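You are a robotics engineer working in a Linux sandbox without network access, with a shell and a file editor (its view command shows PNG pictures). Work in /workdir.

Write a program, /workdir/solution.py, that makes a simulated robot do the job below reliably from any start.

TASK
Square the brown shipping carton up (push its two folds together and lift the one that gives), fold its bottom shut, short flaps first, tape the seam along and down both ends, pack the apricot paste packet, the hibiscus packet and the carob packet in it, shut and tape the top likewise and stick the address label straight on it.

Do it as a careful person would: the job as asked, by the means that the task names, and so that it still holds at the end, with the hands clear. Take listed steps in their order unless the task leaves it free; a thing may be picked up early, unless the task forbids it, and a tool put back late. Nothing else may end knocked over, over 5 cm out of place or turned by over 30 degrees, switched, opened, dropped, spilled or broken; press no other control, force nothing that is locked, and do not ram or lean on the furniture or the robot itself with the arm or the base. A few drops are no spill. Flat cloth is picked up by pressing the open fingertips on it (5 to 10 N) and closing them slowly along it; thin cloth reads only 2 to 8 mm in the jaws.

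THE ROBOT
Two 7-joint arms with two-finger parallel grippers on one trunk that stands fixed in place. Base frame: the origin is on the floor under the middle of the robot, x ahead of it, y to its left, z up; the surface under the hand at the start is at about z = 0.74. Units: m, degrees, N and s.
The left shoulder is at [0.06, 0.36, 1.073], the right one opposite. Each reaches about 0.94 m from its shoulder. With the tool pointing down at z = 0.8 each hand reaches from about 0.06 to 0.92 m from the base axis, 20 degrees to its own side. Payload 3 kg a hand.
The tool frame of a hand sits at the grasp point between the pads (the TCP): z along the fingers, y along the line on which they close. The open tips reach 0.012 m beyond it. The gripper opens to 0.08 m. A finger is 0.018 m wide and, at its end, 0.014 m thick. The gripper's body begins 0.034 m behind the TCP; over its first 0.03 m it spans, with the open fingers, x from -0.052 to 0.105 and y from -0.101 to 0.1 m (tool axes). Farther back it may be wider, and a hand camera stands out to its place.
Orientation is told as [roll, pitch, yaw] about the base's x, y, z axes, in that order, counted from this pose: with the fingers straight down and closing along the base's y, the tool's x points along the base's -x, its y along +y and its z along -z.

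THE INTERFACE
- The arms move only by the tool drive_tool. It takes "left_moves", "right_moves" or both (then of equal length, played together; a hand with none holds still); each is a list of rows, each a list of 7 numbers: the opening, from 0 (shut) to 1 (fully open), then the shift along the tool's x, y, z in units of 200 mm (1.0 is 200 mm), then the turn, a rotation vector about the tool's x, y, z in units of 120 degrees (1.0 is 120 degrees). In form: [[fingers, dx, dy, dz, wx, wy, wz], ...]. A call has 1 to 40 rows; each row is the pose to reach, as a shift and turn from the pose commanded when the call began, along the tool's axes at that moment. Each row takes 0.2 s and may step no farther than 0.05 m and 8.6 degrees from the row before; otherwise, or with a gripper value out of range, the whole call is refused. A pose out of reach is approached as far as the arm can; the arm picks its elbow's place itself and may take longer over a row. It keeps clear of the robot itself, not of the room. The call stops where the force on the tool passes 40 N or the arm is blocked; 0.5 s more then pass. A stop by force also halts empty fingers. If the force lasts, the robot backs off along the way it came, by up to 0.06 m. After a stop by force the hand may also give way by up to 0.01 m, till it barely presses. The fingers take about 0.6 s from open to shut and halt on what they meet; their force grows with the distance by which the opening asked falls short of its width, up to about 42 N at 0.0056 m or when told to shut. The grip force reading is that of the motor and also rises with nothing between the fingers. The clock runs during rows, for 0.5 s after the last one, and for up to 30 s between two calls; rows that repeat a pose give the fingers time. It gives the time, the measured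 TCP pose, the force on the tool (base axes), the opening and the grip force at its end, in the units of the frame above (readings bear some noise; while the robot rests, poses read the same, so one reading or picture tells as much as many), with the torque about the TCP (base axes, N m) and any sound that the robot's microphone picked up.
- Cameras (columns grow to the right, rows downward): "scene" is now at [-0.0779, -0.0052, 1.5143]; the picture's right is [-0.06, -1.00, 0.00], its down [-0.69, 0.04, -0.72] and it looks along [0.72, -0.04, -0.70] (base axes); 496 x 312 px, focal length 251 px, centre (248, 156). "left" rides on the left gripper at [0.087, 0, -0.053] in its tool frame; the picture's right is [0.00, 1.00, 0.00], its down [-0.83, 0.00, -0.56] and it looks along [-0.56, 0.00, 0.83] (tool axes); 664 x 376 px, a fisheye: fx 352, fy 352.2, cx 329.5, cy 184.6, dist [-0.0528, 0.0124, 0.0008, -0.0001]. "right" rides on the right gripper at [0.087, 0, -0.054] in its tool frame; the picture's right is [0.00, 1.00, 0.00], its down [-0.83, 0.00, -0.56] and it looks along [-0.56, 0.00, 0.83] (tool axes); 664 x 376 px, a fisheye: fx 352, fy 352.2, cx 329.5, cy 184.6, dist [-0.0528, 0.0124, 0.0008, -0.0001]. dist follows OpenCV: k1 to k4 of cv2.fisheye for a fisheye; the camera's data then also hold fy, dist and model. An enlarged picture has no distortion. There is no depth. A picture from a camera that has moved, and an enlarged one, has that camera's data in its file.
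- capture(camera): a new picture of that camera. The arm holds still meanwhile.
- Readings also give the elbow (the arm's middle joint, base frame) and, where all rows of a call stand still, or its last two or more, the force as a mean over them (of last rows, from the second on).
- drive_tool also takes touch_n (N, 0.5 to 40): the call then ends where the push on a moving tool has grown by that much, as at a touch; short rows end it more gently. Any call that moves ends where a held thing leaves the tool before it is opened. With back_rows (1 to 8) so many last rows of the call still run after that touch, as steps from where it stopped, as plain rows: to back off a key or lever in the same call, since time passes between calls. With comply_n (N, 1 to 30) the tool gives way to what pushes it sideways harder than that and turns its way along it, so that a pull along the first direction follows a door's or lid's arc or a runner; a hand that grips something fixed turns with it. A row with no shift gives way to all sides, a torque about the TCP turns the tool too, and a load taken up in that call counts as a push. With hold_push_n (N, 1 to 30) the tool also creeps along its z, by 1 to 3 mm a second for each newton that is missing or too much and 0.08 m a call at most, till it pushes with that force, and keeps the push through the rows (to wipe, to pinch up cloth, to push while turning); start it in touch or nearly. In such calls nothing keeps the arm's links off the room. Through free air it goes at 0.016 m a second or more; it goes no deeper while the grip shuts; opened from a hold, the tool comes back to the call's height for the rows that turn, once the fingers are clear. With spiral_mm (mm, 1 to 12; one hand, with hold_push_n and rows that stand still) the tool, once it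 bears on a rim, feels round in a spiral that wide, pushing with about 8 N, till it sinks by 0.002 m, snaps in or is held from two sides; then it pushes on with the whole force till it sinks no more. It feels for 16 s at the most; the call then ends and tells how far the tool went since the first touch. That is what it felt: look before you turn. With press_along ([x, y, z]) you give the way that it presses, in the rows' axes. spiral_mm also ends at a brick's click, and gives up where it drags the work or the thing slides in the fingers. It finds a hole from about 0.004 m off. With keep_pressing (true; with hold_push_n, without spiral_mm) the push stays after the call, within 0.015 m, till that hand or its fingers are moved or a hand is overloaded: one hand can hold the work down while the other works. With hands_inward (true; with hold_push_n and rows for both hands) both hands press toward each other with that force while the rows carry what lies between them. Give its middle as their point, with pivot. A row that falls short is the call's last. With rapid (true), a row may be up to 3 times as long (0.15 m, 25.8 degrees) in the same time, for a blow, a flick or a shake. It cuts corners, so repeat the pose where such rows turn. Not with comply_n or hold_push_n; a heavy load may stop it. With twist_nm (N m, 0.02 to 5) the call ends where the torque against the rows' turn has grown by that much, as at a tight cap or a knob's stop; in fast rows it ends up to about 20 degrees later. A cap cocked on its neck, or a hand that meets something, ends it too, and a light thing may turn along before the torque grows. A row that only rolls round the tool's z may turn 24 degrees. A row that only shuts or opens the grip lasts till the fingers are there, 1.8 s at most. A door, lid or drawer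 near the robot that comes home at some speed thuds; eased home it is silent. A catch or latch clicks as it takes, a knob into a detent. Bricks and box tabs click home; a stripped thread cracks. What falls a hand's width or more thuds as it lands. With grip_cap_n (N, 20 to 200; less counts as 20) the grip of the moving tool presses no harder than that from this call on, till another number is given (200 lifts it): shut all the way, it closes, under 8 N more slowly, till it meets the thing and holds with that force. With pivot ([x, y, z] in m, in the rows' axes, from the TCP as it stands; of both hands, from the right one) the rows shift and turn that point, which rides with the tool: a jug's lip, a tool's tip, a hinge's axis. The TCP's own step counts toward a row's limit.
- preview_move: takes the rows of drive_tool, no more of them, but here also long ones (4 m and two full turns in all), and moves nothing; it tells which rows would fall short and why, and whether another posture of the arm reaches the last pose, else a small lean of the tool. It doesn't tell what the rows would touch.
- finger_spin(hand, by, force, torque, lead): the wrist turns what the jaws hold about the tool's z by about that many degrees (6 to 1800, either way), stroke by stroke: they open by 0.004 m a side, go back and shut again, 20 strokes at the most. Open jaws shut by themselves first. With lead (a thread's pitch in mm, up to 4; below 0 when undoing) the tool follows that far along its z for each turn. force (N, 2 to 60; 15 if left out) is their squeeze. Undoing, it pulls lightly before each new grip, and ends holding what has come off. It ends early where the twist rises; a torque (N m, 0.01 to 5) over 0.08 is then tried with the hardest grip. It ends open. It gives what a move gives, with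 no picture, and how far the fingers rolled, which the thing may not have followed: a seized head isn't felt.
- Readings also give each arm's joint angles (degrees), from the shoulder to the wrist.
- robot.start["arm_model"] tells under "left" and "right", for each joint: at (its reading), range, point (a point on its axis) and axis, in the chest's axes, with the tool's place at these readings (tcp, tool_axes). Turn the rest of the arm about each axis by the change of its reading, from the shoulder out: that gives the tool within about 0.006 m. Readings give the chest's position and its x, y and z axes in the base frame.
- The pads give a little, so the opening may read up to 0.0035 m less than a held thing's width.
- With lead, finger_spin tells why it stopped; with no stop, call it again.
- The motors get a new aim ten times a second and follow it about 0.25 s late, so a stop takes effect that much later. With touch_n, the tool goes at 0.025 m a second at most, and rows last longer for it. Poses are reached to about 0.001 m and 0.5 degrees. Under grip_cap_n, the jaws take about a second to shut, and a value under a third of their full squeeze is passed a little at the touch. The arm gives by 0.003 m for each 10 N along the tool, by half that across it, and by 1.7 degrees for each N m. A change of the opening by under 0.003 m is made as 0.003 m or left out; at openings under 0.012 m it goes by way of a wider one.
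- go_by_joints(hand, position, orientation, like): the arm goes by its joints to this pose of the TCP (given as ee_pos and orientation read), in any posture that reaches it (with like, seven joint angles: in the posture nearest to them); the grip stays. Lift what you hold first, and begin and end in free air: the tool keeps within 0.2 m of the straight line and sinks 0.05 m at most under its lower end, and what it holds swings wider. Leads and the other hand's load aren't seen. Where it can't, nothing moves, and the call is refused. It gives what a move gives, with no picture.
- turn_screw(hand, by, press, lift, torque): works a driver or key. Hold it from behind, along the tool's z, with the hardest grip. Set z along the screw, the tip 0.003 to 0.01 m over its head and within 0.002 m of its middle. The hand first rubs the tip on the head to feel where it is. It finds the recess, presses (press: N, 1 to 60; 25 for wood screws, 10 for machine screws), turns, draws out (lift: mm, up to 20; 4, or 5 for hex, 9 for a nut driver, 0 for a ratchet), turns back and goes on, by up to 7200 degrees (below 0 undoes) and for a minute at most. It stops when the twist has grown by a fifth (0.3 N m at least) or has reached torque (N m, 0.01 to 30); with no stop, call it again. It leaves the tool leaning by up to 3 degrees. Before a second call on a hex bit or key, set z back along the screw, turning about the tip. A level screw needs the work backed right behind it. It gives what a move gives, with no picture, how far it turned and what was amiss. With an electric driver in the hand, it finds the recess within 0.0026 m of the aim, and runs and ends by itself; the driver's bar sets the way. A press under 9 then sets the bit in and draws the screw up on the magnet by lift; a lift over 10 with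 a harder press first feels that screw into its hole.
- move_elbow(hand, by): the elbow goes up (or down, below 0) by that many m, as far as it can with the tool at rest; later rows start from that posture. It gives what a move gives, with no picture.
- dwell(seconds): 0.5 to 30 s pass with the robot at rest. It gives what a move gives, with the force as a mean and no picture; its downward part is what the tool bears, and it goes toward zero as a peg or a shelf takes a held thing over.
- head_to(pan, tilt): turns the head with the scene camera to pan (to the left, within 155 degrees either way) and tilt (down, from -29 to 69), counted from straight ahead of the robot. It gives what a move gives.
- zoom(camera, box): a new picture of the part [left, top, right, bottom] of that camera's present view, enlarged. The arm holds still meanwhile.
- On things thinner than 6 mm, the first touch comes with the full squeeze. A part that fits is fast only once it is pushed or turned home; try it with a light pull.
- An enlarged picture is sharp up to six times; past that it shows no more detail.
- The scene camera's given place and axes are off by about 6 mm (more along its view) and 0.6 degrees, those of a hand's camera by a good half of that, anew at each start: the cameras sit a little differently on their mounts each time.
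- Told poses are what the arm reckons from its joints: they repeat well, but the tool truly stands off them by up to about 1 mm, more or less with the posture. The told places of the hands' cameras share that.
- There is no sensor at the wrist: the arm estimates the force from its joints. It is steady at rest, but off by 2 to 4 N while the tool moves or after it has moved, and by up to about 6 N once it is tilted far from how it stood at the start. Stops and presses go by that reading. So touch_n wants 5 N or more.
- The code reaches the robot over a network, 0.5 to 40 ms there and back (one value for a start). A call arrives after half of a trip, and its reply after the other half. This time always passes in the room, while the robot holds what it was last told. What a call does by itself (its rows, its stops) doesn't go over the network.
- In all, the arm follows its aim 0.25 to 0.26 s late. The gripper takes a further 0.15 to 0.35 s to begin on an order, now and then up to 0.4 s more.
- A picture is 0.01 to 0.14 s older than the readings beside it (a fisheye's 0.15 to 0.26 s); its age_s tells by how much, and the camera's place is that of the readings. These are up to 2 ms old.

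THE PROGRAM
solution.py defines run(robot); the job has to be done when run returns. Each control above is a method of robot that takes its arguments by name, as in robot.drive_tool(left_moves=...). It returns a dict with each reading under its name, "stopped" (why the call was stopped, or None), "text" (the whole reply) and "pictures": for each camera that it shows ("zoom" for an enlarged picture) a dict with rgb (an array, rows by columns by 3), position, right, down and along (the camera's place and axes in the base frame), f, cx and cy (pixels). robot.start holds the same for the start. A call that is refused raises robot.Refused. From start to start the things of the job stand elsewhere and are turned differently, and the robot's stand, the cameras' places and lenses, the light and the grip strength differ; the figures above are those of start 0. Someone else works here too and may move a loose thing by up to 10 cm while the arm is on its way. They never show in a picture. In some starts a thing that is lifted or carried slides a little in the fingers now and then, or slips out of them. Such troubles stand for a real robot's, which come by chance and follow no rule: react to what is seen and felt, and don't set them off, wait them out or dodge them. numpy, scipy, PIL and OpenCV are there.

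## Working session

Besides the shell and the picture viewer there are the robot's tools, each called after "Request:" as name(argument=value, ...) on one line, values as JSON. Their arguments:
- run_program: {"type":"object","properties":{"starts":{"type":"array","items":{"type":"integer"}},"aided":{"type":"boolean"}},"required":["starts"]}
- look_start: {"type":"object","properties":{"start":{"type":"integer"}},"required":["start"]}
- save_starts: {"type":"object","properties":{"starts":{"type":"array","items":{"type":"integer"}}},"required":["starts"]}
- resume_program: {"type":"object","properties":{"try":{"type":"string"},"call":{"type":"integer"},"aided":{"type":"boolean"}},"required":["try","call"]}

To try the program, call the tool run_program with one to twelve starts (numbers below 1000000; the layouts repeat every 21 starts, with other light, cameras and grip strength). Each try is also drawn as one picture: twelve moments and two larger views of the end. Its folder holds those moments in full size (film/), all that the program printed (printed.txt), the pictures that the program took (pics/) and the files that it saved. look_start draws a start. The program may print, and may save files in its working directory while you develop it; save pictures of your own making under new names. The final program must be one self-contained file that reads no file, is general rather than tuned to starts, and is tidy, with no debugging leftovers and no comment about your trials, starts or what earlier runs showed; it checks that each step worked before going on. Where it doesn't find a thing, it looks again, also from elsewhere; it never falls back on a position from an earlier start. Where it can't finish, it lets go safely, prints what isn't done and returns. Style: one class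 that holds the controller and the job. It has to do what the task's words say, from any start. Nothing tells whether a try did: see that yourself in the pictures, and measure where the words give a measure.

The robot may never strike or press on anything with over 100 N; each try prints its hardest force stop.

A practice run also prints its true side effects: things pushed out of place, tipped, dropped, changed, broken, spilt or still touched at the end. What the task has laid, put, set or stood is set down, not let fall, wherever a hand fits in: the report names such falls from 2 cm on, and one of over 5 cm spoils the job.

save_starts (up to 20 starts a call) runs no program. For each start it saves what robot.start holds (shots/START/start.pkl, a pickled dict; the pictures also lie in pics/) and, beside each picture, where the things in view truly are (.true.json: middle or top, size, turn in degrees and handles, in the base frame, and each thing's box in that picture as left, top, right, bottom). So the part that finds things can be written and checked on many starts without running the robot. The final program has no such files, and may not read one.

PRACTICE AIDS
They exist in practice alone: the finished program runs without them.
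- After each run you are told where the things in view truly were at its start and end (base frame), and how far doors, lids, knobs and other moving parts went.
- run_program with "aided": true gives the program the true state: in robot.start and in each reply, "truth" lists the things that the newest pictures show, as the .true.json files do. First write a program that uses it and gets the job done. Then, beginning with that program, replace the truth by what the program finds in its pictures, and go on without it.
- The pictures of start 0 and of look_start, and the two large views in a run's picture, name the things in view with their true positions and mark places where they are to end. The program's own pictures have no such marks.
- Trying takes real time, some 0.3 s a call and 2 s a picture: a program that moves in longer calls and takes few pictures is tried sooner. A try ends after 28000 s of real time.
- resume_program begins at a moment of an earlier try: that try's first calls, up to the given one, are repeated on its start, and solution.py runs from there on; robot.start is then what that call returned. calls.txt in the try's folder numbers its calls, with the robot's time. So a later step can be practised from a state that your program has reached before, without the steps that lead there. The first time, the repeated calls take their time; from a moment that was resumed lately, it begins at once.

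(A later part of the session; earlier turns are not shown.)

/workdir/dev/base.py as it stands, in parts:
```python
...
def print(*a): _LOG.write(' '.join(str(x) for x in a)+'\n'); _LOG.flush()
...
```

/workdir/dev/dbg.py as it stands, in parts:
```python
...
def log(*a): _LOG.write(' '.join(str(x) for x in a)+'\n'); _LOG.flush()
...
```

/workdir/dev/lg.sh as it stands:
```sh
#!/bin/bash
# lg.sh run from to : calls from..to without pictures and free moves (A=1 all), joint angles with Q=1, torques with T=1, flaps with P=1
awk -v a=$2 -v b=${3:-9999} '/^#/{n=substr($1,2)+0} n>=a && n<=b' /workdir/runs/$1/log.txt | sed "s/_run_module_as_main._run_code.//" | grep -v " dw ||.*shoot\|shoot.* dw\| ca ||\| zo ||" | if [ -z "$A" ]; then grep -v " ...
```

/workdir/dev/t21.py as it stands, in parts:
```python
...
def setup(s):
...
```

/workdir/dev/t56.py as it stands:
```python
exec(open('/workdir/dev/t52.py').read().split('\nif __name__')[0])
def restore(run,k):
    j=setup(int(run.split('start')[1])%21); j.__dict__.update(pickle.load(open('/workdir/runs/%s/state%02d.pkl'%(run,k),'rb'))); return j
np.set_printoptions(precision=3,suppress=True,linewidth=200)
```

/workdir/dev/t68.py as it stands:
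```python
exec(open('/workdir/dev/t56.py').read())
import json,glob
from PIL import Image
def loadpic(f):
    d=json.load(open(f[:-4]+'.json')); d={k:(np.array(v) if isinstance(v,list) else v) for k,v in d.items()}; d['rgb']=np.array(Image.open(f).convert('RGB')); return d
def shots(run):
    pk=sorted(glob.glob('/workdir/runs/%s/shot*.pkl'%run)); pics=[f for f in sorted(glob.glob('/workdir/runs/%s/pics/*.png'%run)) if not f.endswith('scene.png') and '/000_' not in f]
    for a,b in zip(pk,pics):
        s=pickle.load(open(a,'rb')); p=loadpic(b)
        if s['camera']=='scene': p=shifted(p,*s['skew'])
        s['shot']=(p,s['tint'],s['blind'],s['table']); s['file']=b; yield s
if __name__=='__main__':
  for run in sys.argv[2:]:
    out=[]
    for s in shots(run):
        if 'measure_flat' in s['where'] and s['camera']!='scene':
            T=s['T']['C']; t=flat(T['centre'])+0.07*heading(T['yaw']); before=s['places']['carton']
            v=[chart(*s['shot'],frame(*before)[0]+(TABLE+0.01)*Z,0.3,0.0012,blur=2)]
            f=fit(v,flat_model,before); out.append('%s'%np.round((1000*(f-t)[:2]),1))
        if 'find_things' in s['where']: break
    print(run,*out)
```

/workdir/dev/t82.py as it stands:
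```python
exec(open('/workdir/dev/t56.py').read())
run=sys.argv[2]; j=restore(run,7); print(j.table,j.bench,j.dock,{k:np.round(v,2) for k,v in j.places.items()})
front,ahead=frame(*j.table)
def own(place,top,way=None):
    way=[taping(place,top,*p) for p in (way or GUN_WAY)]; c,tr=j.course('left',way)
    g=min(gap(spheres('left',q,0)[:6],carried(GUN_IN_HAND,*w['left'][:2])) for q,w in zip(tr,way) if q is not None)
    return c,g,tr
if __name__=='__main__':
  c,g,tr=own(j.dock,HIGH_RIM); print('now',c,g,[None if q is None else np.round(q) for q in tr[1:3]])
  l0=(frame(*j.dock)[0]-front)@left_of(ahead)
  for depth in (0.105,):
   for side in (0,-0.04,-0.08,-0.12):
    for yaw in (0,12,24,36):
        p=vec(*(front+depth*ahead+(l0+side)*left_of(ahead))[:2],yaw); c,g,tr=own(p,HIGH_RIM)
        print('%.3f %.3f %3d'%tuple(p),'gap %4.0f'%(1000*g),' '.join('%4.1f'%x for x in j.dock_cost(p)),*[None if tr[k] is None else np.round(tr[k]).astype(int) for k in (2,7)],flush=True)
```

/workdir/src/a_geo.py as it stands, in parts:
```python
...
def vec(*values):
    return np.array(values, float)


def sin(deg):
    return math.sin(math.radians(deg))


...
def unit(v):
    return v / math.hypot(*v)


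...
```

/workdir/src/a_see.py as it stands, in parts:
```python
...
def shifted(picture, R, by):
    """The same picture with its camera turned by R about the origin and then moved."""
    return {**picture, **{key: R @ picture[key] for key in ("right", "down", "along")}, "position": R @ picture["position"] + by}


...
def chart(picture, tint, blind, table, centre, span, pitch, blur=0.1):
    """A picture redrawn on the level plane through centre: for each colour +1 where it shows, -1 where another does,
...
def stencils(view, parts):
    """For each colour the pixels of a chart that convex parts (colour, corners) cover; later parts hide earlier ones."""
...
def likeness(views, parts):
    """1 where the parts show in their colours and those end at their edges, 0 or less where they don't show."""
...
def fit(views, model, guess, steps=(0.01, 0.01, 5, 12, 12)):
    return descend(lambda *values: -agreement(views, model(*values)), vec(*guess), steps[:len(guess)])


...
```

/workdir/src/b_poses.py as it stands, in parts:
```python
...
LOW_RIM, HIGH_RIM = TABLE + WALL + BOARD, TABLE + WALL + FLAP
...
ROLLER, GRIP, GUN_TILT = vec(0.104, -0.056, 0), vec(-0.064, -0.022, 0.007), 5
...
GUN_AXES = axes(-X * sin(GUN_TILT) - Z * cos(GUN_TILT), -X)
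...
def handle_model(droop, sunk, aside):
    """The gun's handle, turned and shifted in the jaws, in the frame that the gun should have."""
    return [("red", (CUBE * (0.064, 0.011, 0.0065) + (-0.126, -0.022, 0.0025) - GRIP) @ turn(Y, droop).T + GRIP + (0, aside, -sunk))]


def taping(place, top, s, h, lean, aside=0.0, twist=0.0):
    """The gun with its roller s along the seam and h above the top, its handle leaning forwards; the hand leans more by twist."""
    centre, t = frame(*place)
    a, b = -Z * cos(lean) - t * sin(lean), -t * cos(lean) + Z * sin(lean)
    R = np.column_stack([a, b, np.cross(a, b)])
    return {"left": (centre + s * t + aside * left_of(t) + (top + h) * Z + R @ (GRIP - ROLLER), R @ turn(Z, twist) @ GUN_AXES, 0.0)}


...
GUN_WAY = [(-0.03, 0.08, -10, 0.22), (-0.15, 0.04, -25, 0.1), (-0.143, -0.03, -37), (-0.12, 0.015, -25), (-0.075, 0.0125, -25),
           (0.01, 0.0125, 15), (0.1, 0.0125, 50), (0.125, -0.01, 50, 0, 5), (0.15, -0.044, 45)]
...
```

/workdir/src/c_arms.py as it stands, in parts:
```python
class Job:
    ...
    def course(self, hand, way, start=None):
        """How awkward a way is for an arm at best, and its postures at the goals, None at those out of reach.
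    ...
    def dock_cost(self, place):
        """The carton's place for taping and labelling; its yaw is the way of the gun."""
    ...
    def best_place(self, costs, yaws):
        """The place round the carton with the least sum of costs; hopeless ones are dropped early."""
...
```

```bash
cd /workdir && n=$(grep -n "run_tape" runs/090_start2/log.txt | head -1 | sed 's/.*#\([0-9]*\) .*/\1/'); T=1 W=260 dev/lg.sh 090_start2 $((n-2)) $((n+38)) | sed 's/tape.run_tape.//; s/ ||.*HELD red t/ H/' | grep -v "steady" | cut -c1-130; grep -h SAG runs/090*/log.txt | awk '{printf "%s ", $2}'; for d in runs/090*; do echo $d $(grep -h SAG $d/log.txt | awk '{printf "%s ", $2}'); done
```

```text
   SAG 15.5
#155 L[444 -105 990] F[-2 6 -7] T[-0.02 -0.21 0.14] o21.8 H[-29 18 8]g27 tilt94/90
#156 tape_wall.roll L[456 -100 990] F[-7 3 -6] T[0.01 0.09 0.34] o21.8 H[-28 18 9]g27 tilt94/90
#157 tape_wall.roll L[457 -100 990] F[-6 2 -5] T[-0.20 0.22 -0.04] o21.8 H[-29 18 8]g27 tilt94/90
   NOTE 157 ['heard: rip']
#158 tape_wall.roll L[459 -99 990] F[-9 3 -5] T[-0.21 0.39 0.19] o22.2 H[-29 18 8]g27 tilt94/90
#159 tape_wall.roll L[460 -99 990] F[-6 4 -8] T[-0.41 0.46 -0.09] o22.9 H[-28 20 8]g27 tilt93/90
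#160 tape_wall.roll L[459 -98 989] F[-9 3 -6] T[-0.21 0.75 0.07] o23.7 H[-28 20 8]g27 tilt94/90
#161 tape_wall.roll L[462 -97 1024] F[-4 3 -6] T[0.06 -0.08 0.20] o22.9 H[-29 20 9]g27 tilt94/90
   NOTE 161 ['heard: rip, rip']
#162 roll L[505 -79 1069] F[-4 4 -8] T[-0.11 -0.30 0.15] o21.8 H[-31 17 8]g27 tilt94/90
   NOTE 162 ['heard: rip']
#163 press_top.roll L[505 -79 1066] F[-4 5 -2] T[0.25 -0.48 0.18] o21.8 H[-31 18 8]g27 tilt94/90
#164 press_top.roll L[505 -79 1066] F[-3 5 -2] T[0.27 -0.54 0.17] o21.8 H[-31 18 8]g26 tilt94/90
#165 roll L[528 -69 1066] F[-3 3 -2] T[0.05 -0.73 0.26] o21.8 H[-30 18 8]g27 tilt94/90
   NOTE 165 ['heard: rip']
#166 let_go.withdraw R[739 12 951] F[1 -3 -0] T[0.13 0.04 0.22] o65.9 H[-31 17 8]g27 tilt94/90
   NOTE 166 ['heard: rip']
#167 let_go.withdraw R[802 -134 1002] F[1 -4 -1] T[0.35 -0.05 0.20] o65.9 H[-31 17 8]g27 tilt94/90
#168 press_top.roll L[592 -42 1088] F[-5 4 2] T[0.42 -0.50 0.34] o21.8 H[-31 18 8]g27 tilt94/90
   NOTE 168 ['heard: rip']
#169 press_top.roll L[660 -12 1100] F[-3 4 -0] T[0.09 -0.35 0.15] o21.8 H[-31 17 8]g27 tilt94/90
#170 press_top.roll L[728 16 1098] F[-4 4 -2] T[-0.05 -0.18 0.24] o21.8 H[-31 18 9]g27 tilt94/90
#171 press_top.roll L[796 45 1086] F[-3 3 -4] T[0.13 -0.25 0.17] o21.8 H[-31 17 8]g27 tilt93/90
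#172 press_top.roll L[796 45 1086] F[-2 3 -3] T[0.16 -0.21 0.14] o21.8 H[-31 18 8]g27 tilt94/90
#173 press_top.roll L[796 46 1085] F[-2 3 -1] T[0.07 -0.08 0.15] o21.8 H[-31 18 8]g27 tilt94/90
#174 press_top.roll L[858 72 1061] F[-1 5 -2] T[-0.27 0.06 -0.07] o21.8 H[-31 17 8]g27 tilt93/90
   NOTE 174 ['heard: snap']
#175 press_top.roll L[880 82 1062] F[-0 5 -4] T[-0.30 -0.37 0.10] o21.8 H[-31 18 8]g27 tilt93/90
#176 press_top.roll L[880 82 1061] F[-0 4 0] T[-0.04 -0.13 0.21] o21.8 H[-31 18 9]g27 tilt93/90
#186 roll L[908 94 1037] F[-3 6 -5] T[0.25 -0.42 0.27] o21.8 H[-31 17 8]g27 tilt93/90
#187 tape_wall.roll L[908 94 1037] F[-3 6 -5] T[0.25 -0.41 0.27] o21.8 H[-31 17 8]g27 tilt93/90
#188 tape_wall.roll L[906 93 1037] F[-3 4 -6] T[0.33 -0.49 0.32] o21.8 H[-31 17 8]g27 tilt93/90
#189 tape_wall.roll L[903 91 1037] F[-1 4 -6] T[0.29 -0.51 0.14] o21.8 H[-31 17 8]g27 tilt93/90
#190 tape_wall.roll L[900 91 1037] F[-2 3 -6] T[0.33 -0.42 0.21] o21.8 H[-31 18 9]g26 tilt93/90
#191 tape_wall.roll L[898 88 1037] F[-4 5 -6] T[0.37 -0.44 0.26] o21.8 H[-31 17 8]g27 tilt93/90
#192 tape_wall.roll L[896 88 1037] F[-2 5 -5] T[0.56 -0.51 0.11] o21.8 H[-31 17 8]g27 tilt93/90
#193 tape_wall.roll L[894 88 1037] F[2 7 -7] T[0.50 -0.80 0.06] o21.8 H[-31 17 8]g27 tilt93/90
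8.4 5.4 0.2 -1.6 7.3 13.2 9.9 4.6 1.9 6.4 3.9 9.1 2.8 4.3 2.0 3.1 2.7 7.5 4.0 4.1 5.6 1.9 3.5 4.3 1.0 10.3 13.0 5.0 5.5 16.9 0.8 -4.2 -1.1 0.1 0.9 -0.1 4.1 4.4 15.5 2.8 5.1 2.8 -2.5 -6.2 2.6 -12.0 -7.7 -8.4 0.2 2.3 4.0 1.8 1.5 3.5 3.1 -0.5 5.8 11.9 -0.7 2.3 9.4 5.6 6.8 4.5 -11.9 -13.7 -10.0 -12.1 -12.2 -9.2 4.0 5.9 4.1 4.5 7.1 4.1 runs/090_start1 8.4 5.4 0.2 -1.6 7.3 13.2 9.9 4.6 1.9
runs/090_start13 6.4 3.9 9.1 2.8 4.3 2.0
runs/090_start14 3.1 2.7 7.5 4.0 4.1 5.6 1.9 3.5 4.3
runs/090_start16 1.0 10.3 13.0 5.0 5.5 16.9
runs/090_start18
runs/090_start19 0.8 -4.2 -1.1 0.1 0.9 -0.1
runs/090_start2 4.1 4.4 15.5 2.8 5.1 2.8
runs/090_start20 -2.5 -6.2 2.6 -12.0 -7.7 -8.4
runs/090_start3 0.2 2.3 4.0 1.8 1.5 3.5 3.1
runs/090_start4 -0.5 5.8 11.9 -0.7 2.3 9.4 5.6 6.8 4.5
runs/090_start6 -11.9 -13.7 -10.0 -12.1 -12.2 -9.2
runs/090_start7 4.0 5.9 4.1 4.5 7.1 4.1
```

```bash
cd /workdir && cat dev/t81.py; for d in runs/090_start{1,2,4,16,14,20,6,13,7}; do echo $d $(grep -h -B1 SAG $d/log.txt | grep -v "^--" | sed 's/.*HELD red t//; s/g[0-9]* tilt/ /; s/^#.*/?/; s/ *SAG /S/' | tr '\n' ' '); done
```

```text
exec(open('/workdir/dev/t68.py').read().split('\nif __name__')[0])
def mk(top,hw):
    def m(droop,sunk,aside):
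        return [("red", (CUBE*(0.064,hw,top/2)+(-0.126,-0.022,top/2-0.004)-GRIP)@turn(Y,droop).T+GRIP+(0,aside,-sunk))]
    return m
import time
for run in sys.argv[2:]:
    print(run); ex=[l.strip() for l in open('/workdir/runs/%s/log.txt'%run) if 'EXP' in l and 'seen' in l]
    S=[s for s in shots(run) if 'see_droop' in s['where'] or 'see_handle' in s['where']]
    for s,l in zip(S,ex):
        p={**s['shot'][0],'position':vec(0.087,0,-0.053),'right':Y,'down':unit(vec(-0.83,0,-0.56)),'along':unit(vec(-0.56,0,0.83))}
        out=[]
        view=chart(shifted(p,GUN_AXES,GRIP),s['tint'],(),None,vec(-0.115,-0.022,0.015),0.04,0.0002)
        for m in (mk(0.019,0.011),mk(0.013,0.011)):
            t=time.time(); v=fit([view],m,(0,0,0),(4,0.004,0.002)); out.append('%5.1f %5.1f %4.1f l%.2f'%(v[0],1000*v[1],1000*v[2],likeness([view],m(*v))))
        print('  ',' | '.join(out),'%.1fs'%(time.time()-t),l.split()[1],l[l.index('['):])
runs/090_start1 ? S8.4 ? S5.4 ? S0.2 ? S-1.6 ? S7.3 ? S13.2 ? S9.9 ? S4.6 ? S1.9
runs/090_start2 ? S4.1 ? S4.4 ? S15.5 ? S2.8 ? S5.1 ? S2.8
runs/090_start4 ? S-0.5 ? S5.8 ? S11.9 ? S-0.7 ? S2.3 ? S9.4 ? S5.6 ? S6.8 ? S4.5
runs/090_start16 ? S1.0 ? S10.3 ? S13.0 ? S5.0 ? S5.5 ? S16.9
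runs/090_start14 ? S3.1 ? S2.7 ? S7.5 ? S4.0 ? S4.1 ? S5.6 ? S1.9 ? S3.5 ? S4.3
runs/090_start20 ? S-2.5 ? S-6.2 ? S2.6 ? S-12.0 ? S-7.7 ? S-8.4
runs/090_start6 ? S-11.9 ? S-13.7 ? S-10.0 ? S-12.1 ? S-12.2 ? S-9.2
runs/090_start13 ? S6.4 ? S3.9 ? S9.1 ? S2.8 ? S4.3 ? S2.0
runs/090_start7 ? S4.0 ? S5.9 ? S4.1 ? S4.5 ? S7.1 ? S4.1
```

```bash
cd /workdir && cat > dev/t86.py <<'P'
exec(open('/workdir/dev/t68.py').read().split('\nif __name__')[0])
import re
ims=[]
for run in sys.argv[2:]:
    L=open('/workdir/runs/%s/log.txt'%run).read().split('\n'); row=[]
    for s in shots(run):
        if 'see_sag' not in s['where']: continue
        k=[i for i,l in enumerate(L) if l.startswith('#%d '%(s['n']-1))][0]
        held=[l for l in L[k-6:k+4] if 'HELD red' in l]; held=held[-1].split('HELD red t')[1] if held else ''
        pic=s['shot'][0]; Rc=np.column_stack([pic['right'],pic['down'],pic['along']]); Rt=np.column_stack([Y,unit(vec(-0.83,0,-0.56)),unit(vec(-0.56,0,0.83))])
        p={**pic,'position':vec(0.087,0,-0.053),'right':Y,'down':unit(vec(-0.83,0,-0.56)),'along':unit(vec(-0.56,0,0.83))}
        view=chart(shifted(p,GUN_AXES,GRIP),s['tint'],(),None,vec(-0.115,-0.022,0.015),0.04,0.0002)
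        v=fit([view],handle_model,(0,0,0),(4,0.004,0.002))
        print(run[4:],s['n'],'%5.1f %5.1f %4.1f sag %5.1f l%.2f'%(v[0],1000*v[1],1000*v[2],1000*(v[1]+0.168*sin(v[0])),likeness([view],handle_model(*v))),held)
        im=np.dstack([(view['red']+1)*127]*3).astype(np.uint8); st=stencils(view,handle_model(*v))['red']; im[cv2.dilate(st,np.ones((3,3)))>st]=(255,0,0); row.append(cv2.resize(im,(200,200)))
    ims.append(np.hstack((row+[0*row[0]]*6)[:6]))
Image.fromarray(np.vstack(ims)).save('/workdir/tmp/m.png')
P
python3 dev/t86.py x 090_start{1,2,4,16,20}
```

```text
start1 187   0.7   0.1  2.6 sag   2.2 l0.97 [-30 17 6]g26 tilt1/0
start1 190   2.8   1.8  2.3 sag  10.1 l0.98 [-29 17 5]g26 tilt1/0
start1 206   1.1  -0.6  2.6 sag   2.7 l0.98 [-26 22 12]g26 tilt102/90
start1 250   1.1   2.4  2.6 sag   5.5 l0.98 [-31 17 7]g26 tilt0/0
start1 253   2.2   3.6  2.4 sag  10.0 l0.99 [-30 17 7]g26 tilt0/0
start1 269   4.6   2.2  2.6 sag  15.7 l0.97 [-28 18 9]g26 tilt93/90
start1 298   0.7   1.0  2.6 sag   3.1 l0.97 [-30 18 6]g26 tilt0/0
start1 301   1.2   1.9  2.4 sag   5.4 l0.98 [-30 17 6]g27 tilt0/0
start1 317   0.9   1.1  2.6 sag   3.8 l0.97 [-27 22 11]g26 tilt99/90
start2 136   1.8  -0.7 -1.9 sag   4.6 l0.98 [-30 18 5]g27 tilt0/0
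start2 139   2.1  -0.8 -1.8 sag   5.3 l0.98 [-29 17 8]g27 tilt4/0
start2 154   6.3  -1.9 -1.6 sag  16.5 l0.98 [-29 18 8]g27 tilt94/90
start2 243   1.4  -2.2 -1.8 sag   1.9 l0.98 [-30 18 4]g27 tilt1/0
start2 246   2.4  -2.0 -1.8 sag   5.1 l0.98 [-30 17 5]g26 tilt1/0
start2 261   2.2  -3.2 -1.6 sag   3.3 l0.98 [-30 18 5]g28 tilt91/90
start4 144   6.9   1.5  2.5 sag  21.5 l0.92 [-29 17 7]g25 tilt0/0
start4 147   3.4  -0.9  0.9 sag   9.1 l0.96 [-29 18 8]g25 tilt4/0
start4 163   5.4  -2.1  1.2 sag  13.8 l0.97 [-29 17 9]g25 tilt94/90
start4 193   1.0  -2.8  1.2 sag   0.1 l0.98 [-30 17 6]g25 tilt0/0
start4 196   2.6  -2.0  0.9 sag   5.7 l0.97 [-29 17 6]g25 tilt0/0
start4 213   4.9  -2.4  1.2 sag  12.0 l0.98 [-27 21 10]g25 tilt99/90
start4 256   2.7  -1.8  1.4 sag   6.0 l0.97 [-29 17 7]g25 tilt1/0
start4 259   3.1  -1.3  0.9 sag   7.7 l0.96 [-29 17 8]g25 tilt1/0
start4 277   3.2  -1.9  1.2 sag   7.6 l0.98 [-27 23 11]g25 tilt99/90
start16 156  -1.6   3.8  1.9 sag  -0.8 l0.83 [-29 17 6]g26 tilt3/0
start16 159   1.7   4.2  0.3 sag   9.3 l0.92 [-29 17 6]g26 tilt3/0
start16 175   2.0   3.8  0.5 sag   9.6 l0.94 [-29 18 5]g26 tilt92/90
start16 204   0.7   3.2  3.1 sag   5.1 l0.73 [-29 17 8]g26 tilt4/0
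start16 207   3.7   4.0  0.3 sag  15.0 l0.90 [-28 18 7]g26 tilt4/0
start16 223   4.1   3.8  0.6 sag  15.9 l0.95 [-27 24 8]g26 tilt98/90
start20 134  -4.3   3.9  0.4 sag  -8.6 l0.90 [-30 17 5]g31 tilt1/0
start20 137  -3.9   4.0  0.4 sag  -7.3 l0.90 [-30 18 6]g31 tilt1/0
start20 153  -0.1   3.8  0.5 sag   3.6 l0.94 [-29 17 8]g31 tilt91/90
start20 409  -5.9   3.9  0.3 sag -13.4 l0.89 [-30 18 6]g31 tilt1/0
start20 412  -4.9   4.6  0.3 sag  -9.7 l0.88 [-30 17 6]g31 tilt1/0
start20 427  -4.3   3.8  0.4 sag  -8.7 l0.92 [-31 17 7]g31 tilt89/90
```

View /workdir/tmp/m.png

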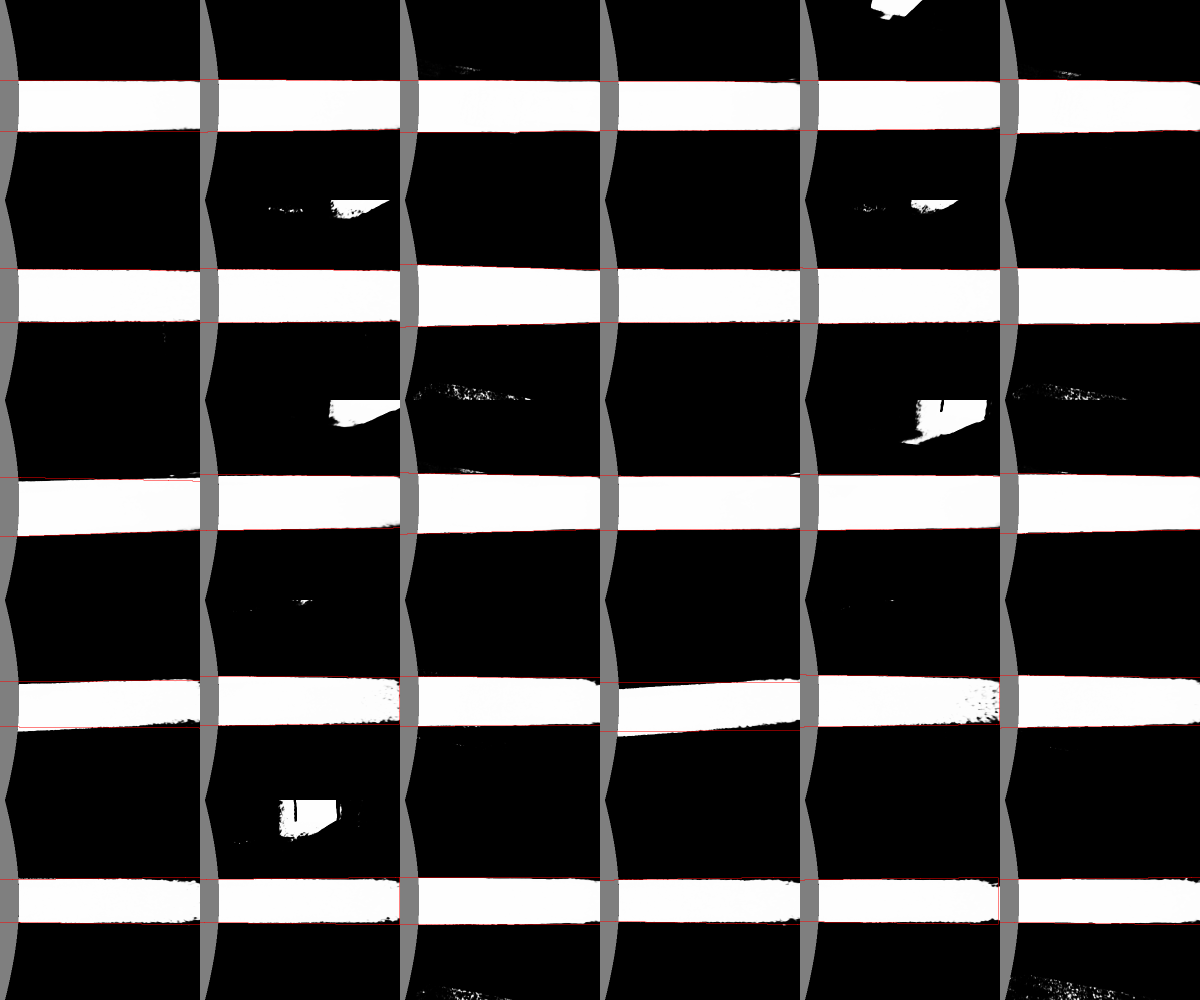

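```bash
cd /workdir && cat dev/t52.py | cut -c1-260; cat dev/t84.py | cut -c1-260; ls -d runs/08[3-9]* runs/090* runs/07[6-9]* runs/08[0-2]* | tr '\n' ' '
```

```text
exec(open('/workdir/dev/t50.py').read().split('\nif __name__')[0])
def room(j,way):
    o=[]
    for h in way[0]:
        c,tr=j.course(h,[g for g in way if h in g]); best=(9,)
        for k,(g,q) in enumerate(zip([g for g in way if h in g],tr)):
            b=spheres(h,q,g[h][2]) if q is not None else carried(PALM,*g[h][:2])
            for n,p in j.places.items():
                for part in BULK.get(n,()): best=min(best,(clearances(b,vec(*p,*part)[None])[0],n[:5],k))
        o.append('%s %.1f %.0fmm %s@%d'%(h[0],c,1000*best[0],*best[1:]))
    return ' | '.join(o)
if __name__=='__main__':
  for s,B,Q in((9,vec(.695,.021,90),vec(.662,-.041,-119)),(2,vec(.673,-.032,103),vec(.649,-.086,-120))):
    j=setup(s); j.bench=B
    for name,shape,st in(('boxup',BOX_UP,B),('tube',TUBE_UP,vec(*Q[:2],Q[2]+180))):
        for tilt in(35,42,50): print(s,name,tilt,room(j,[tumbling(st,B,shape,tilt,f,0.015) for f in(0,.25,.5,.75,1)]))
    print('fold',room(j,[folding(Q,-1,0,-.014),folding(Q,-1,60,0)]))
exec(open('/workdir/dev/t82.py').read().split('\nif __name__')[0].replace('[:6]','[:8]').replace('print(j.table','(j.table'))
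for near_,tw in ((-37,13),(-37,0),(-25,13),(-25,6),(-25,0)):
    GUN_WAY[:]=[(-0.03, 0.08, -10, 0.22), (-0.15, 0.04, -20, 0.1), (-0.14, -0.03, near_), (-0.12, 0.015, -25), (-0.075, 0.0125, -25),(0.01, 0.0125, 15), (0.1, 0.0125, 50), (0.125, -0.01, 50, 0, tw), (0.15, -0.044, 45)]
    best=min((descend(lambda *p:sum(j.dock_cost(vec(*p))),vec(*seed),(0.02,0.02,5),30) for seed in ((0.56,0.355,9),(0.6,0.315,7))),key=lambda p:sum(j.dock_cost(p)))
    c,g,tr=own(best,HIGH_RIM)
    print(run,near_,tw,'%.3f %.3f %3d'%tuple(best),'gap %4.0f'%(1000*g),' '.join('%4.1f'%x for x in j.dock_cost(best)),*[None if tr[k] is None else np.round(tr[k]).astype(int) for k in (2,7)],flush=True)
runs/076_start13 runs/077_start13 runs/078_start13 runs/079_start13 runs/080_start13 runs/081_start13 runs/082_start10 runs/082_start12 runs/082_start14 runs/082_start18 runs/082_start5 runs/082_start8 runs/083_start12 runs/084_start14 runs/085_start10 runs/085_start11 runs/085_start12 runs/085_start14 runs/085_start15 runs/085_start17 runs/085_start18 runs/085_start19 runs/085_start20 runs/085_start9 runs/086_start14 runs/087_start12 runs/087_start15 runs/088_start12 runs/088_start19 runs/089_start12 runs/089_start14 runs/089_start16 runs/090_start1 runs/090_start13 runs/090_start14 runs/090_start16 runs/090_start18 runs/090_start19 runs/090_start2 runs/090_start20 runs/090_start3 runs/090_start4 runs/090_start6 runs/090_start7 
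```

```bash
cd /workdir && cat dev/t50.py | cut -c1-260 | head -30; cat > dev/t87.py <<'P'
exec(open('/workdir/dev/t56.py').read())
import time
for run in sys.argv[2:]:
    j=restore(run,3) if run[0]=='0' else setup(int(run))
    if j.bench is None: j.bench=j.best_place(j.bench_cost,(90,105,75,120))
    for far in (50,63):
        GUN_WAY[6:]=[(0.1, 0.0125, 50), (0.122, -0.012, far), (0.122, -0.044, far)]
        t=time.time(); p=j.best_place(j.dock_cost,(25,10,40)); tr=j.course('left',[taping(p,LOW_RIM,*x) for x in GUN_WAY])[1]
        print(run,far,'%.3f %.3f %3d'%tuple(p),' '.join('%4.1f'%x for x in j.dock_cost(p)),*[None if tr[k] is None else np.round(tr[k]).astype(int) for k in (2,8)],'%.0fs'%(time.time()-t),flush=True)
P
(python3 dev/t87.py x 090_start1 090_start16 090_start14 090_start2 > tmp/a.txt 2>&1 & python3 dev/t87.py x 090_start4 082_start5 085_start9 085_start15 > tmp/b.txt 2>&1; wait); cat tmp/a.txt tmp/b.txt
```

```text
exec(open('/workdir/dev/t21.py').read().split('\nif __name__')[0])
def canvas(j,S=420):
    front,ahead=frame(*j.table); side=left_of(ahead)
    im=np.full((int(0.75*S),int(1.25*S),3),255,np.uint8)
    def px(p): p=flat(p)-front; return (int((0.625-p@side)*S),int((0.55-p@ahead)*S))
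    def poly(c,col,w=1): cv2.polylines(im,[np.array([px(p) for p in c])],True,col,w,cv2.LINE_AA)
    def rect(place,half,col,mid=(0,0),w=1): poly(block(*place,(*mid,0),(*half,0))[[0,2,6,4]],col,w)
    rect(j.table,(0.23,0.625),(0,120,0),(0.23,0))
    for n,p in j.places.items():
        for b in BULK.get(n,()): rect(p,b[3:5],(0,0,200) if n!='label' else (60,60,60),b[:2])
    for h in HANDS: cv2.circle(im,px(SHOULDER[h]),int(0.8*S),(220,220,220),1)
    def arrow(place,col): c,u=frame(*place); cv2.arrowedLine(im,px(c),px(c+0.06*u),col,1,cv2.LINE_AA)
    return im,rect,arrow
if __name__=='__main__':
    ims=[]
    for s in range(21):
        j=setup(s); im,rect,arrow=canvas(j,340); rect(j.places['carton'],(HALF_FLAT,HALF_TUBE),(0,100,160)); arrow(j.places['carton'],(0,100,160)); cv2.putText(im,str(s),(5,20),0,0.6,(0,0,0),2); ims.append(im)
    ims+=[ims[0]*0]*3
    cv2.imwrite('/workdir/tmp/lay.png',np.vstack([np.hstack(ims[k:k+4]) for k in range(0,24,4)]))
090_start1 50 0.633 0.287   8  2.1  2.0  0.9  3.0  0.7  0.1  0.4 [ 23  16 -43 158  79 107 -30] [-26  75  30  50  65  82 111] 42s
090_start1 63 0.545 0.362  11  4.3  5.2  1.0  6.5  0.8  0.2  0.6 [-80   9  36 168  55  93 -30] [-47  70  42  72  53  76 117] 32s
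090_start16 50 0.556 0.358   2  5.8  1.1  0.7  1.6  0.4  0.2  0.3 [-17  14 -25 156  49 106 -33] [-37  66  31  68  60  88 105] 41s
090_start16 63 0.544 0.374  13  5.2  4.8  3.0  6.3  0.9  0.3  0.5 [-81   9  35 168  55  93 -30] [-49  70  42  72  53  76 117] 32s
090_start14 50 0.705 0.004  24  0.0  0.5  0.1  0.5  0.1  0.4  0.2 [ 24  24  17 137 150  73 -33] [ 11  69  -5  52 118  63 102] 15s
090_start14 63 0.686 0.003  27  0.1  1.1  0.1  1.5  0.1  0.4  0.4 [ 35  23  10 138 157  74 -33] [  7  70   1  54 116  59 111] 46s
090_start2 50 0.710 0.014  25  0.0  0.5  0.1  0.5  0.1  0.4  1.6 [ 23  24  17 137 150  73 -33] [ 10  69  -5  52 118  63 102] 14s
090_start2 63 0.685 -0.016  27  0.3  1.2  0.1  1.5  0.1  0.4  1.5 [ 20  27  26 135 156  70 -39] [  8  71   2  52 115  57 111] 44s
090_start4 50 0.634 0.289   8  2.2  2.0  1.2  3.0  0.7  0.1  0.9 [ 24  17 -44 158  79 107 -30] [-25  75  27  49  68  83 111] 39s
090_start4 63 0.542 0.368  12  4.5  5.1  1.6  6.7  0.8  0.2  1.1 [-82   9  37 168  54  93 -30] [-49  70  43  73  53  75 117] 36s
082_start5 50 0.714 0.012  26  1.8  0.5  0.1  0.5  0.1  0.6  0.2 [ 14  26  26 135 149  70 -36] [  9  70  -3  51 117  61 102] 40s
082_start5 63 0.704 0.016  28  4.8  2.5  0.1  1.8  0.2  0.8  0.4 [ 42  23   1 136 158  75 -30] [  7  74  -1  47 116  59 114] 20s
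085_start9 50 0.703 -0.005  24  0.0  0.4  0.1  0.6  0.1  0.4  0.3 [ 16  26  26 135 149  70 -36] [ 11  70  -4  51 118  62 102] 13s
085_start9 63 0.686 -0.007  27  0.1  1.6  0.1  1.5  0.1  0.4  0.5 [ 27  24  18 136 157  72 -36] [  8  71   1  53 116  58 111] 40s
085_start15 50 0.700 -0.011  23  0.0  0.4  0.1  0.6  0.0  0.3  0.2 [ 26  24  17 136 150  72 -33] [ 11  70  -3  51 117  61 102] 12s
085_start15 63 0.686 -0.003  27  0.1  1.6  0.1  1.5  0.1  0.4  0.4 [ 26  24  19 137 156  72 -36] [  7  70   1  53 116  59 111] 28s
```

```bash
cd /workdir && for r in 085_start12 085_start14 085_start15; do echo $r; grep -A1 "run_tape.tape_wall.roll" runs/$r/log.txt | grep -v "^--" | sed 's/ q\[[^]]*\]//; s/ ||.*HELD red t/ H/; s/ t[0-9]* .*dr |//; s/ tilt.*//; s/   NOTE [0-9]* //' | awk '/L\[[89]/{p=1} /L\[[456]/{p=0} p' | tr '\n' ' ' | sed 's/ #/\n#/g' | cut -c1-120; echo; done; grep -n "def tape_wall" -A22 old/src_084/e_steps.py | cut -c1-170; grep -n "def gun_grasps" -A14 old/src_084/b_poses.py | cut -c1-170
```

```text
085_start12
#177 L[905 94 1033] F[-3 2 -3] T[0.11 0.07 0.42] o21.9 H[-31 18 7]g22
#178 L[902 93 1034] F[-2 3 -4] T[0.12 0.05 0.37] o21.9 H[-31 18 6]g22
#179 L[899 91 1033] F[-2 3 -5] T[0.14 0.04 0.38] o21.9 H[-31 18 7]g22
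#180 L[896 90 1034] F[-2 3 -4] T[0.13 0.04 0.36] o21.9 H[-31 18 6]g22
#181 L[894 89 1034] F[0 2 -4] T[0.25 -0.17 0.32] o21.9 H[-31 17 7]g22
#182 L[892 88 1033] F[0 4 -3] T[0.43 -0.32 0.28] o22.4 H[-32 17 6]g22
#183 L[892 88 1033] F[2 4 -3] T[0.50 -0.36 0.19] o23.2 H[-33 15 5]g22
#184 L[892 88 1033] F[2 3 -5] T[0.28 -0.46 0.24] o24.3 H[-35 13 6]g22
#185 L[892 88 1034] F[1 4 -4] T[0.41 -0.51 0.36] o25.7 H[-36 12 6]g22 ['heard: rip']
#186 L[891 88 1002] F[-2 2 -4] T[0.30 -0.04 0.25] o24.6 H[-35 13 6]g23 ['heard: rip']
#464 L[904 100 964] F[-3 2 -3] T[0.19 0.08 0.40] o21.9 H[-30 18 6]g22
#465 L[902 98 963] F[-3 1 -5] T[0.08 -0.01 0.34] o21.9 H[-31 18 5]g22
#466 L[899 97 964] F[-2 2 -4] T[0.18 -0.02 0.24] o21.9 H[-30 18 6]g22
#467 L[897 97 964] F[0 3 -4] T[0.32 -0.37 0.39] o21.9 H[-30 18 6]g22
#468 L[895 96 963] F[1 3 -5] T[0.23 -0.38 0.30] o22.4 H[-31 17 6]g22
#469 L[895 95 963] F[-0 3 -4] T[0.31 -0.23 0.36] o23.2 H[-33 16 6]g22
#470 L[895 96 964] F[1 4 -4] T[0.32 -0.40 0.28] o24.3 H[-34 14 6]g22
#471 L[895 96 964] F[1 4 -3] T[0.36 -0.40 0.34] o25.4 H[-35 12 6]g22
#472 L[895 96 965] F[1 4 -4] T[0.33 -0.51 0.39] o26.5 H[-36 9 5]g22 ['heard: rip']
#473 L[894 95 932] F[-3 2 -4] T[0.14 0.02 0.47] o25.9 H[-35 10 6]g22 ['heard: rip'] 

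085_start14
#167 L[902 91 1036] F[-1 0 -4] T[0.15 -0.49 0.18] o22.0 H[-31 17 5]g22
#168 L[899 90 1036] F[-0 -0 -4] T[0.14 -0.53 0.13] o22.0 H[-31 17 4]g22
#169 L[897 90 1036] F[2 1 -5] T[0.15 -0.69 0.05] o22.0 H[-31 17 4]g22
#170 L[894 88 1036] F[4 2 -5] T[0.27 -0.87 -0.02] o22.2 H[-32 17 4]g22
#171 L[892 88 1035] F[4 2 -5] T[0.32 -0.93 0.08] o22.6 H[-32 16 4]g22
#172 L[892 87 1036] F[3 2 -6] T[0.31 -0.94 0.07] o23.6 H[-33 14 5]g22
#173 L[892 88 1036] F[3 2 -6] T[0.14 -1.12 0.16] o24.5 H[-34 12 4]g22 ['heard: rip']
#174 L[892 87 1036] F[2 1 -6] T[0.13 -0.95 0.13] o25.8 H[-36 10 4]g22
#175 L[891 86 1004] F[-0 0 -6] T[0.01 -0.50 0.07] o25.8 H[-35 10 5]g22
#176 L[895 88 1004] F[-1 -0 -5] T[0.05 -0.51 0.15] o25.8 H[-35 10 5]g22 

085_start15
#165 L[907 82 1034] F[0 -2 -4] T[0.26 -0.56 0.50] o21.9 H[-33 17 6]g22
#166 L[904 81 1034] F[1 -1 -5] T[0.18 -0.61 0.34] o21.9 H[-33 18 7]g22
#167 L[902 80 1034] F[-0 -2 -4] T[0.10 -0.53 0.49] o21.9 H[-33 17 6]g22
#168 L[899 80 1033] F[3 1 -4] T[0.22 -0.79 0.33] o21.9 H[-33 18 6]g22
#169 L[897 78 1034] F[3 -1 -5] T[0.17 -0.86 0.29] o22.2 H[-33 16 6]g22
#170 L[896 78 1033] F[5 1 -5] T[0.28 -1.07 0.14] o23.4 H[-35 15 6]g22
#171 L[897 78 1033] F[2 0 -5] T[0.26 -1.01 0.32] o24.3 H[-36 13 6]g22
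#172 L[897 78 1033] F[3 -0 -4] T[0.34 -1.02 0.38] o25.5 H[-37 11 6]g22 ['heard: rip']
#173 L[896 77 1002] F[-1 -0 -6] T[0.11 -0.73 0.45] o24.3 H[-38 13 6]g22 ['heard: rip']
#476 L[914 90 966] F[-1 -0 -4] T[0.33 -0.45 0.40] o21.9 H[-32 18 7]g22
#477 L[911 88 966] F[2 -1 -5] T[0.34 -0.54 0.19] o21.9 H[-33 18 7]g22
#478 L[908 87 966] F[1 -2 -6] T[0.17 -0.63 0.33] o21.9 H[-33 17 7]g22
#479 L[906 86 966] F[4 1 -4] T[0.46 -0.95 0.28] o21.9 H[-33 17 7]g22
#480 L[904 86 966] F[4 1 -5] T[0.52 -0.94 0.30] o22.2 H[-33 17 7]g22
#481 L[904 85 966] F[4 2 -4] T[0.54 -0.92 0.26] o23.1 H[-34 15 7]g23
#482 L[904 86 966] F[2 0 -4] T[0.49 -0.82 0.33] o24.3 H[-36 12 7]g22
#483 L[904 86 966] F[4 -1 -6] T[0.34 -1.09 0.35] o25.5 H[-37 11 7]g22 ['heard: rip']
#484 L[903 85 933] F[-1 -1 -4] T[0.39 -0.55 0.48] o24.3 H[-37 13 7]g22 ['heard: rip'] 

113:def gun_grasps(place):
114-    """The jaws slide along the handle up to the roll, rolled towards the robot as far as the reach demands.
115-    In lifting they roll the gun towards its edge, so that it does not droop."""
116-    def at(roll, ahead, up, jaws):
117-        return {"left": (centre + R @ (GRIP + ahead * X) + (TABLE + 0.029 + up) * Z, R @ turn(X, roll) @ GUN_AXES, jaws)}
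118-
119-    def way(roll, loose):
120-        return [at(roll, -0.014, 0.08, 0.7), at(roll, -0.014, 0.035, 0.7), at(roll, -0.014, 0, 0.7), *[at(roll, -0.014, 0, loose)] * 5,
121-                at(roll, 0.007, 0, loose), at(roll, 0.004, 0, loose), at(roll, 0.004, 0, 0.0), at(42, 0.004, 0.046, 0.0), at(52, 0.004, 0.09, 0.0)]
122-
123-    centre, R = frame(*place)[0], turn(Z, place[2])
124-    return [way(roll, 0.35 + (roll / 65) ** 2) for roll in (0, 5, 10, 15, 20, 28)]
125-
126-
127-def taping(place, top, s, h, lean, aside=0.0, twist=0.0):
```

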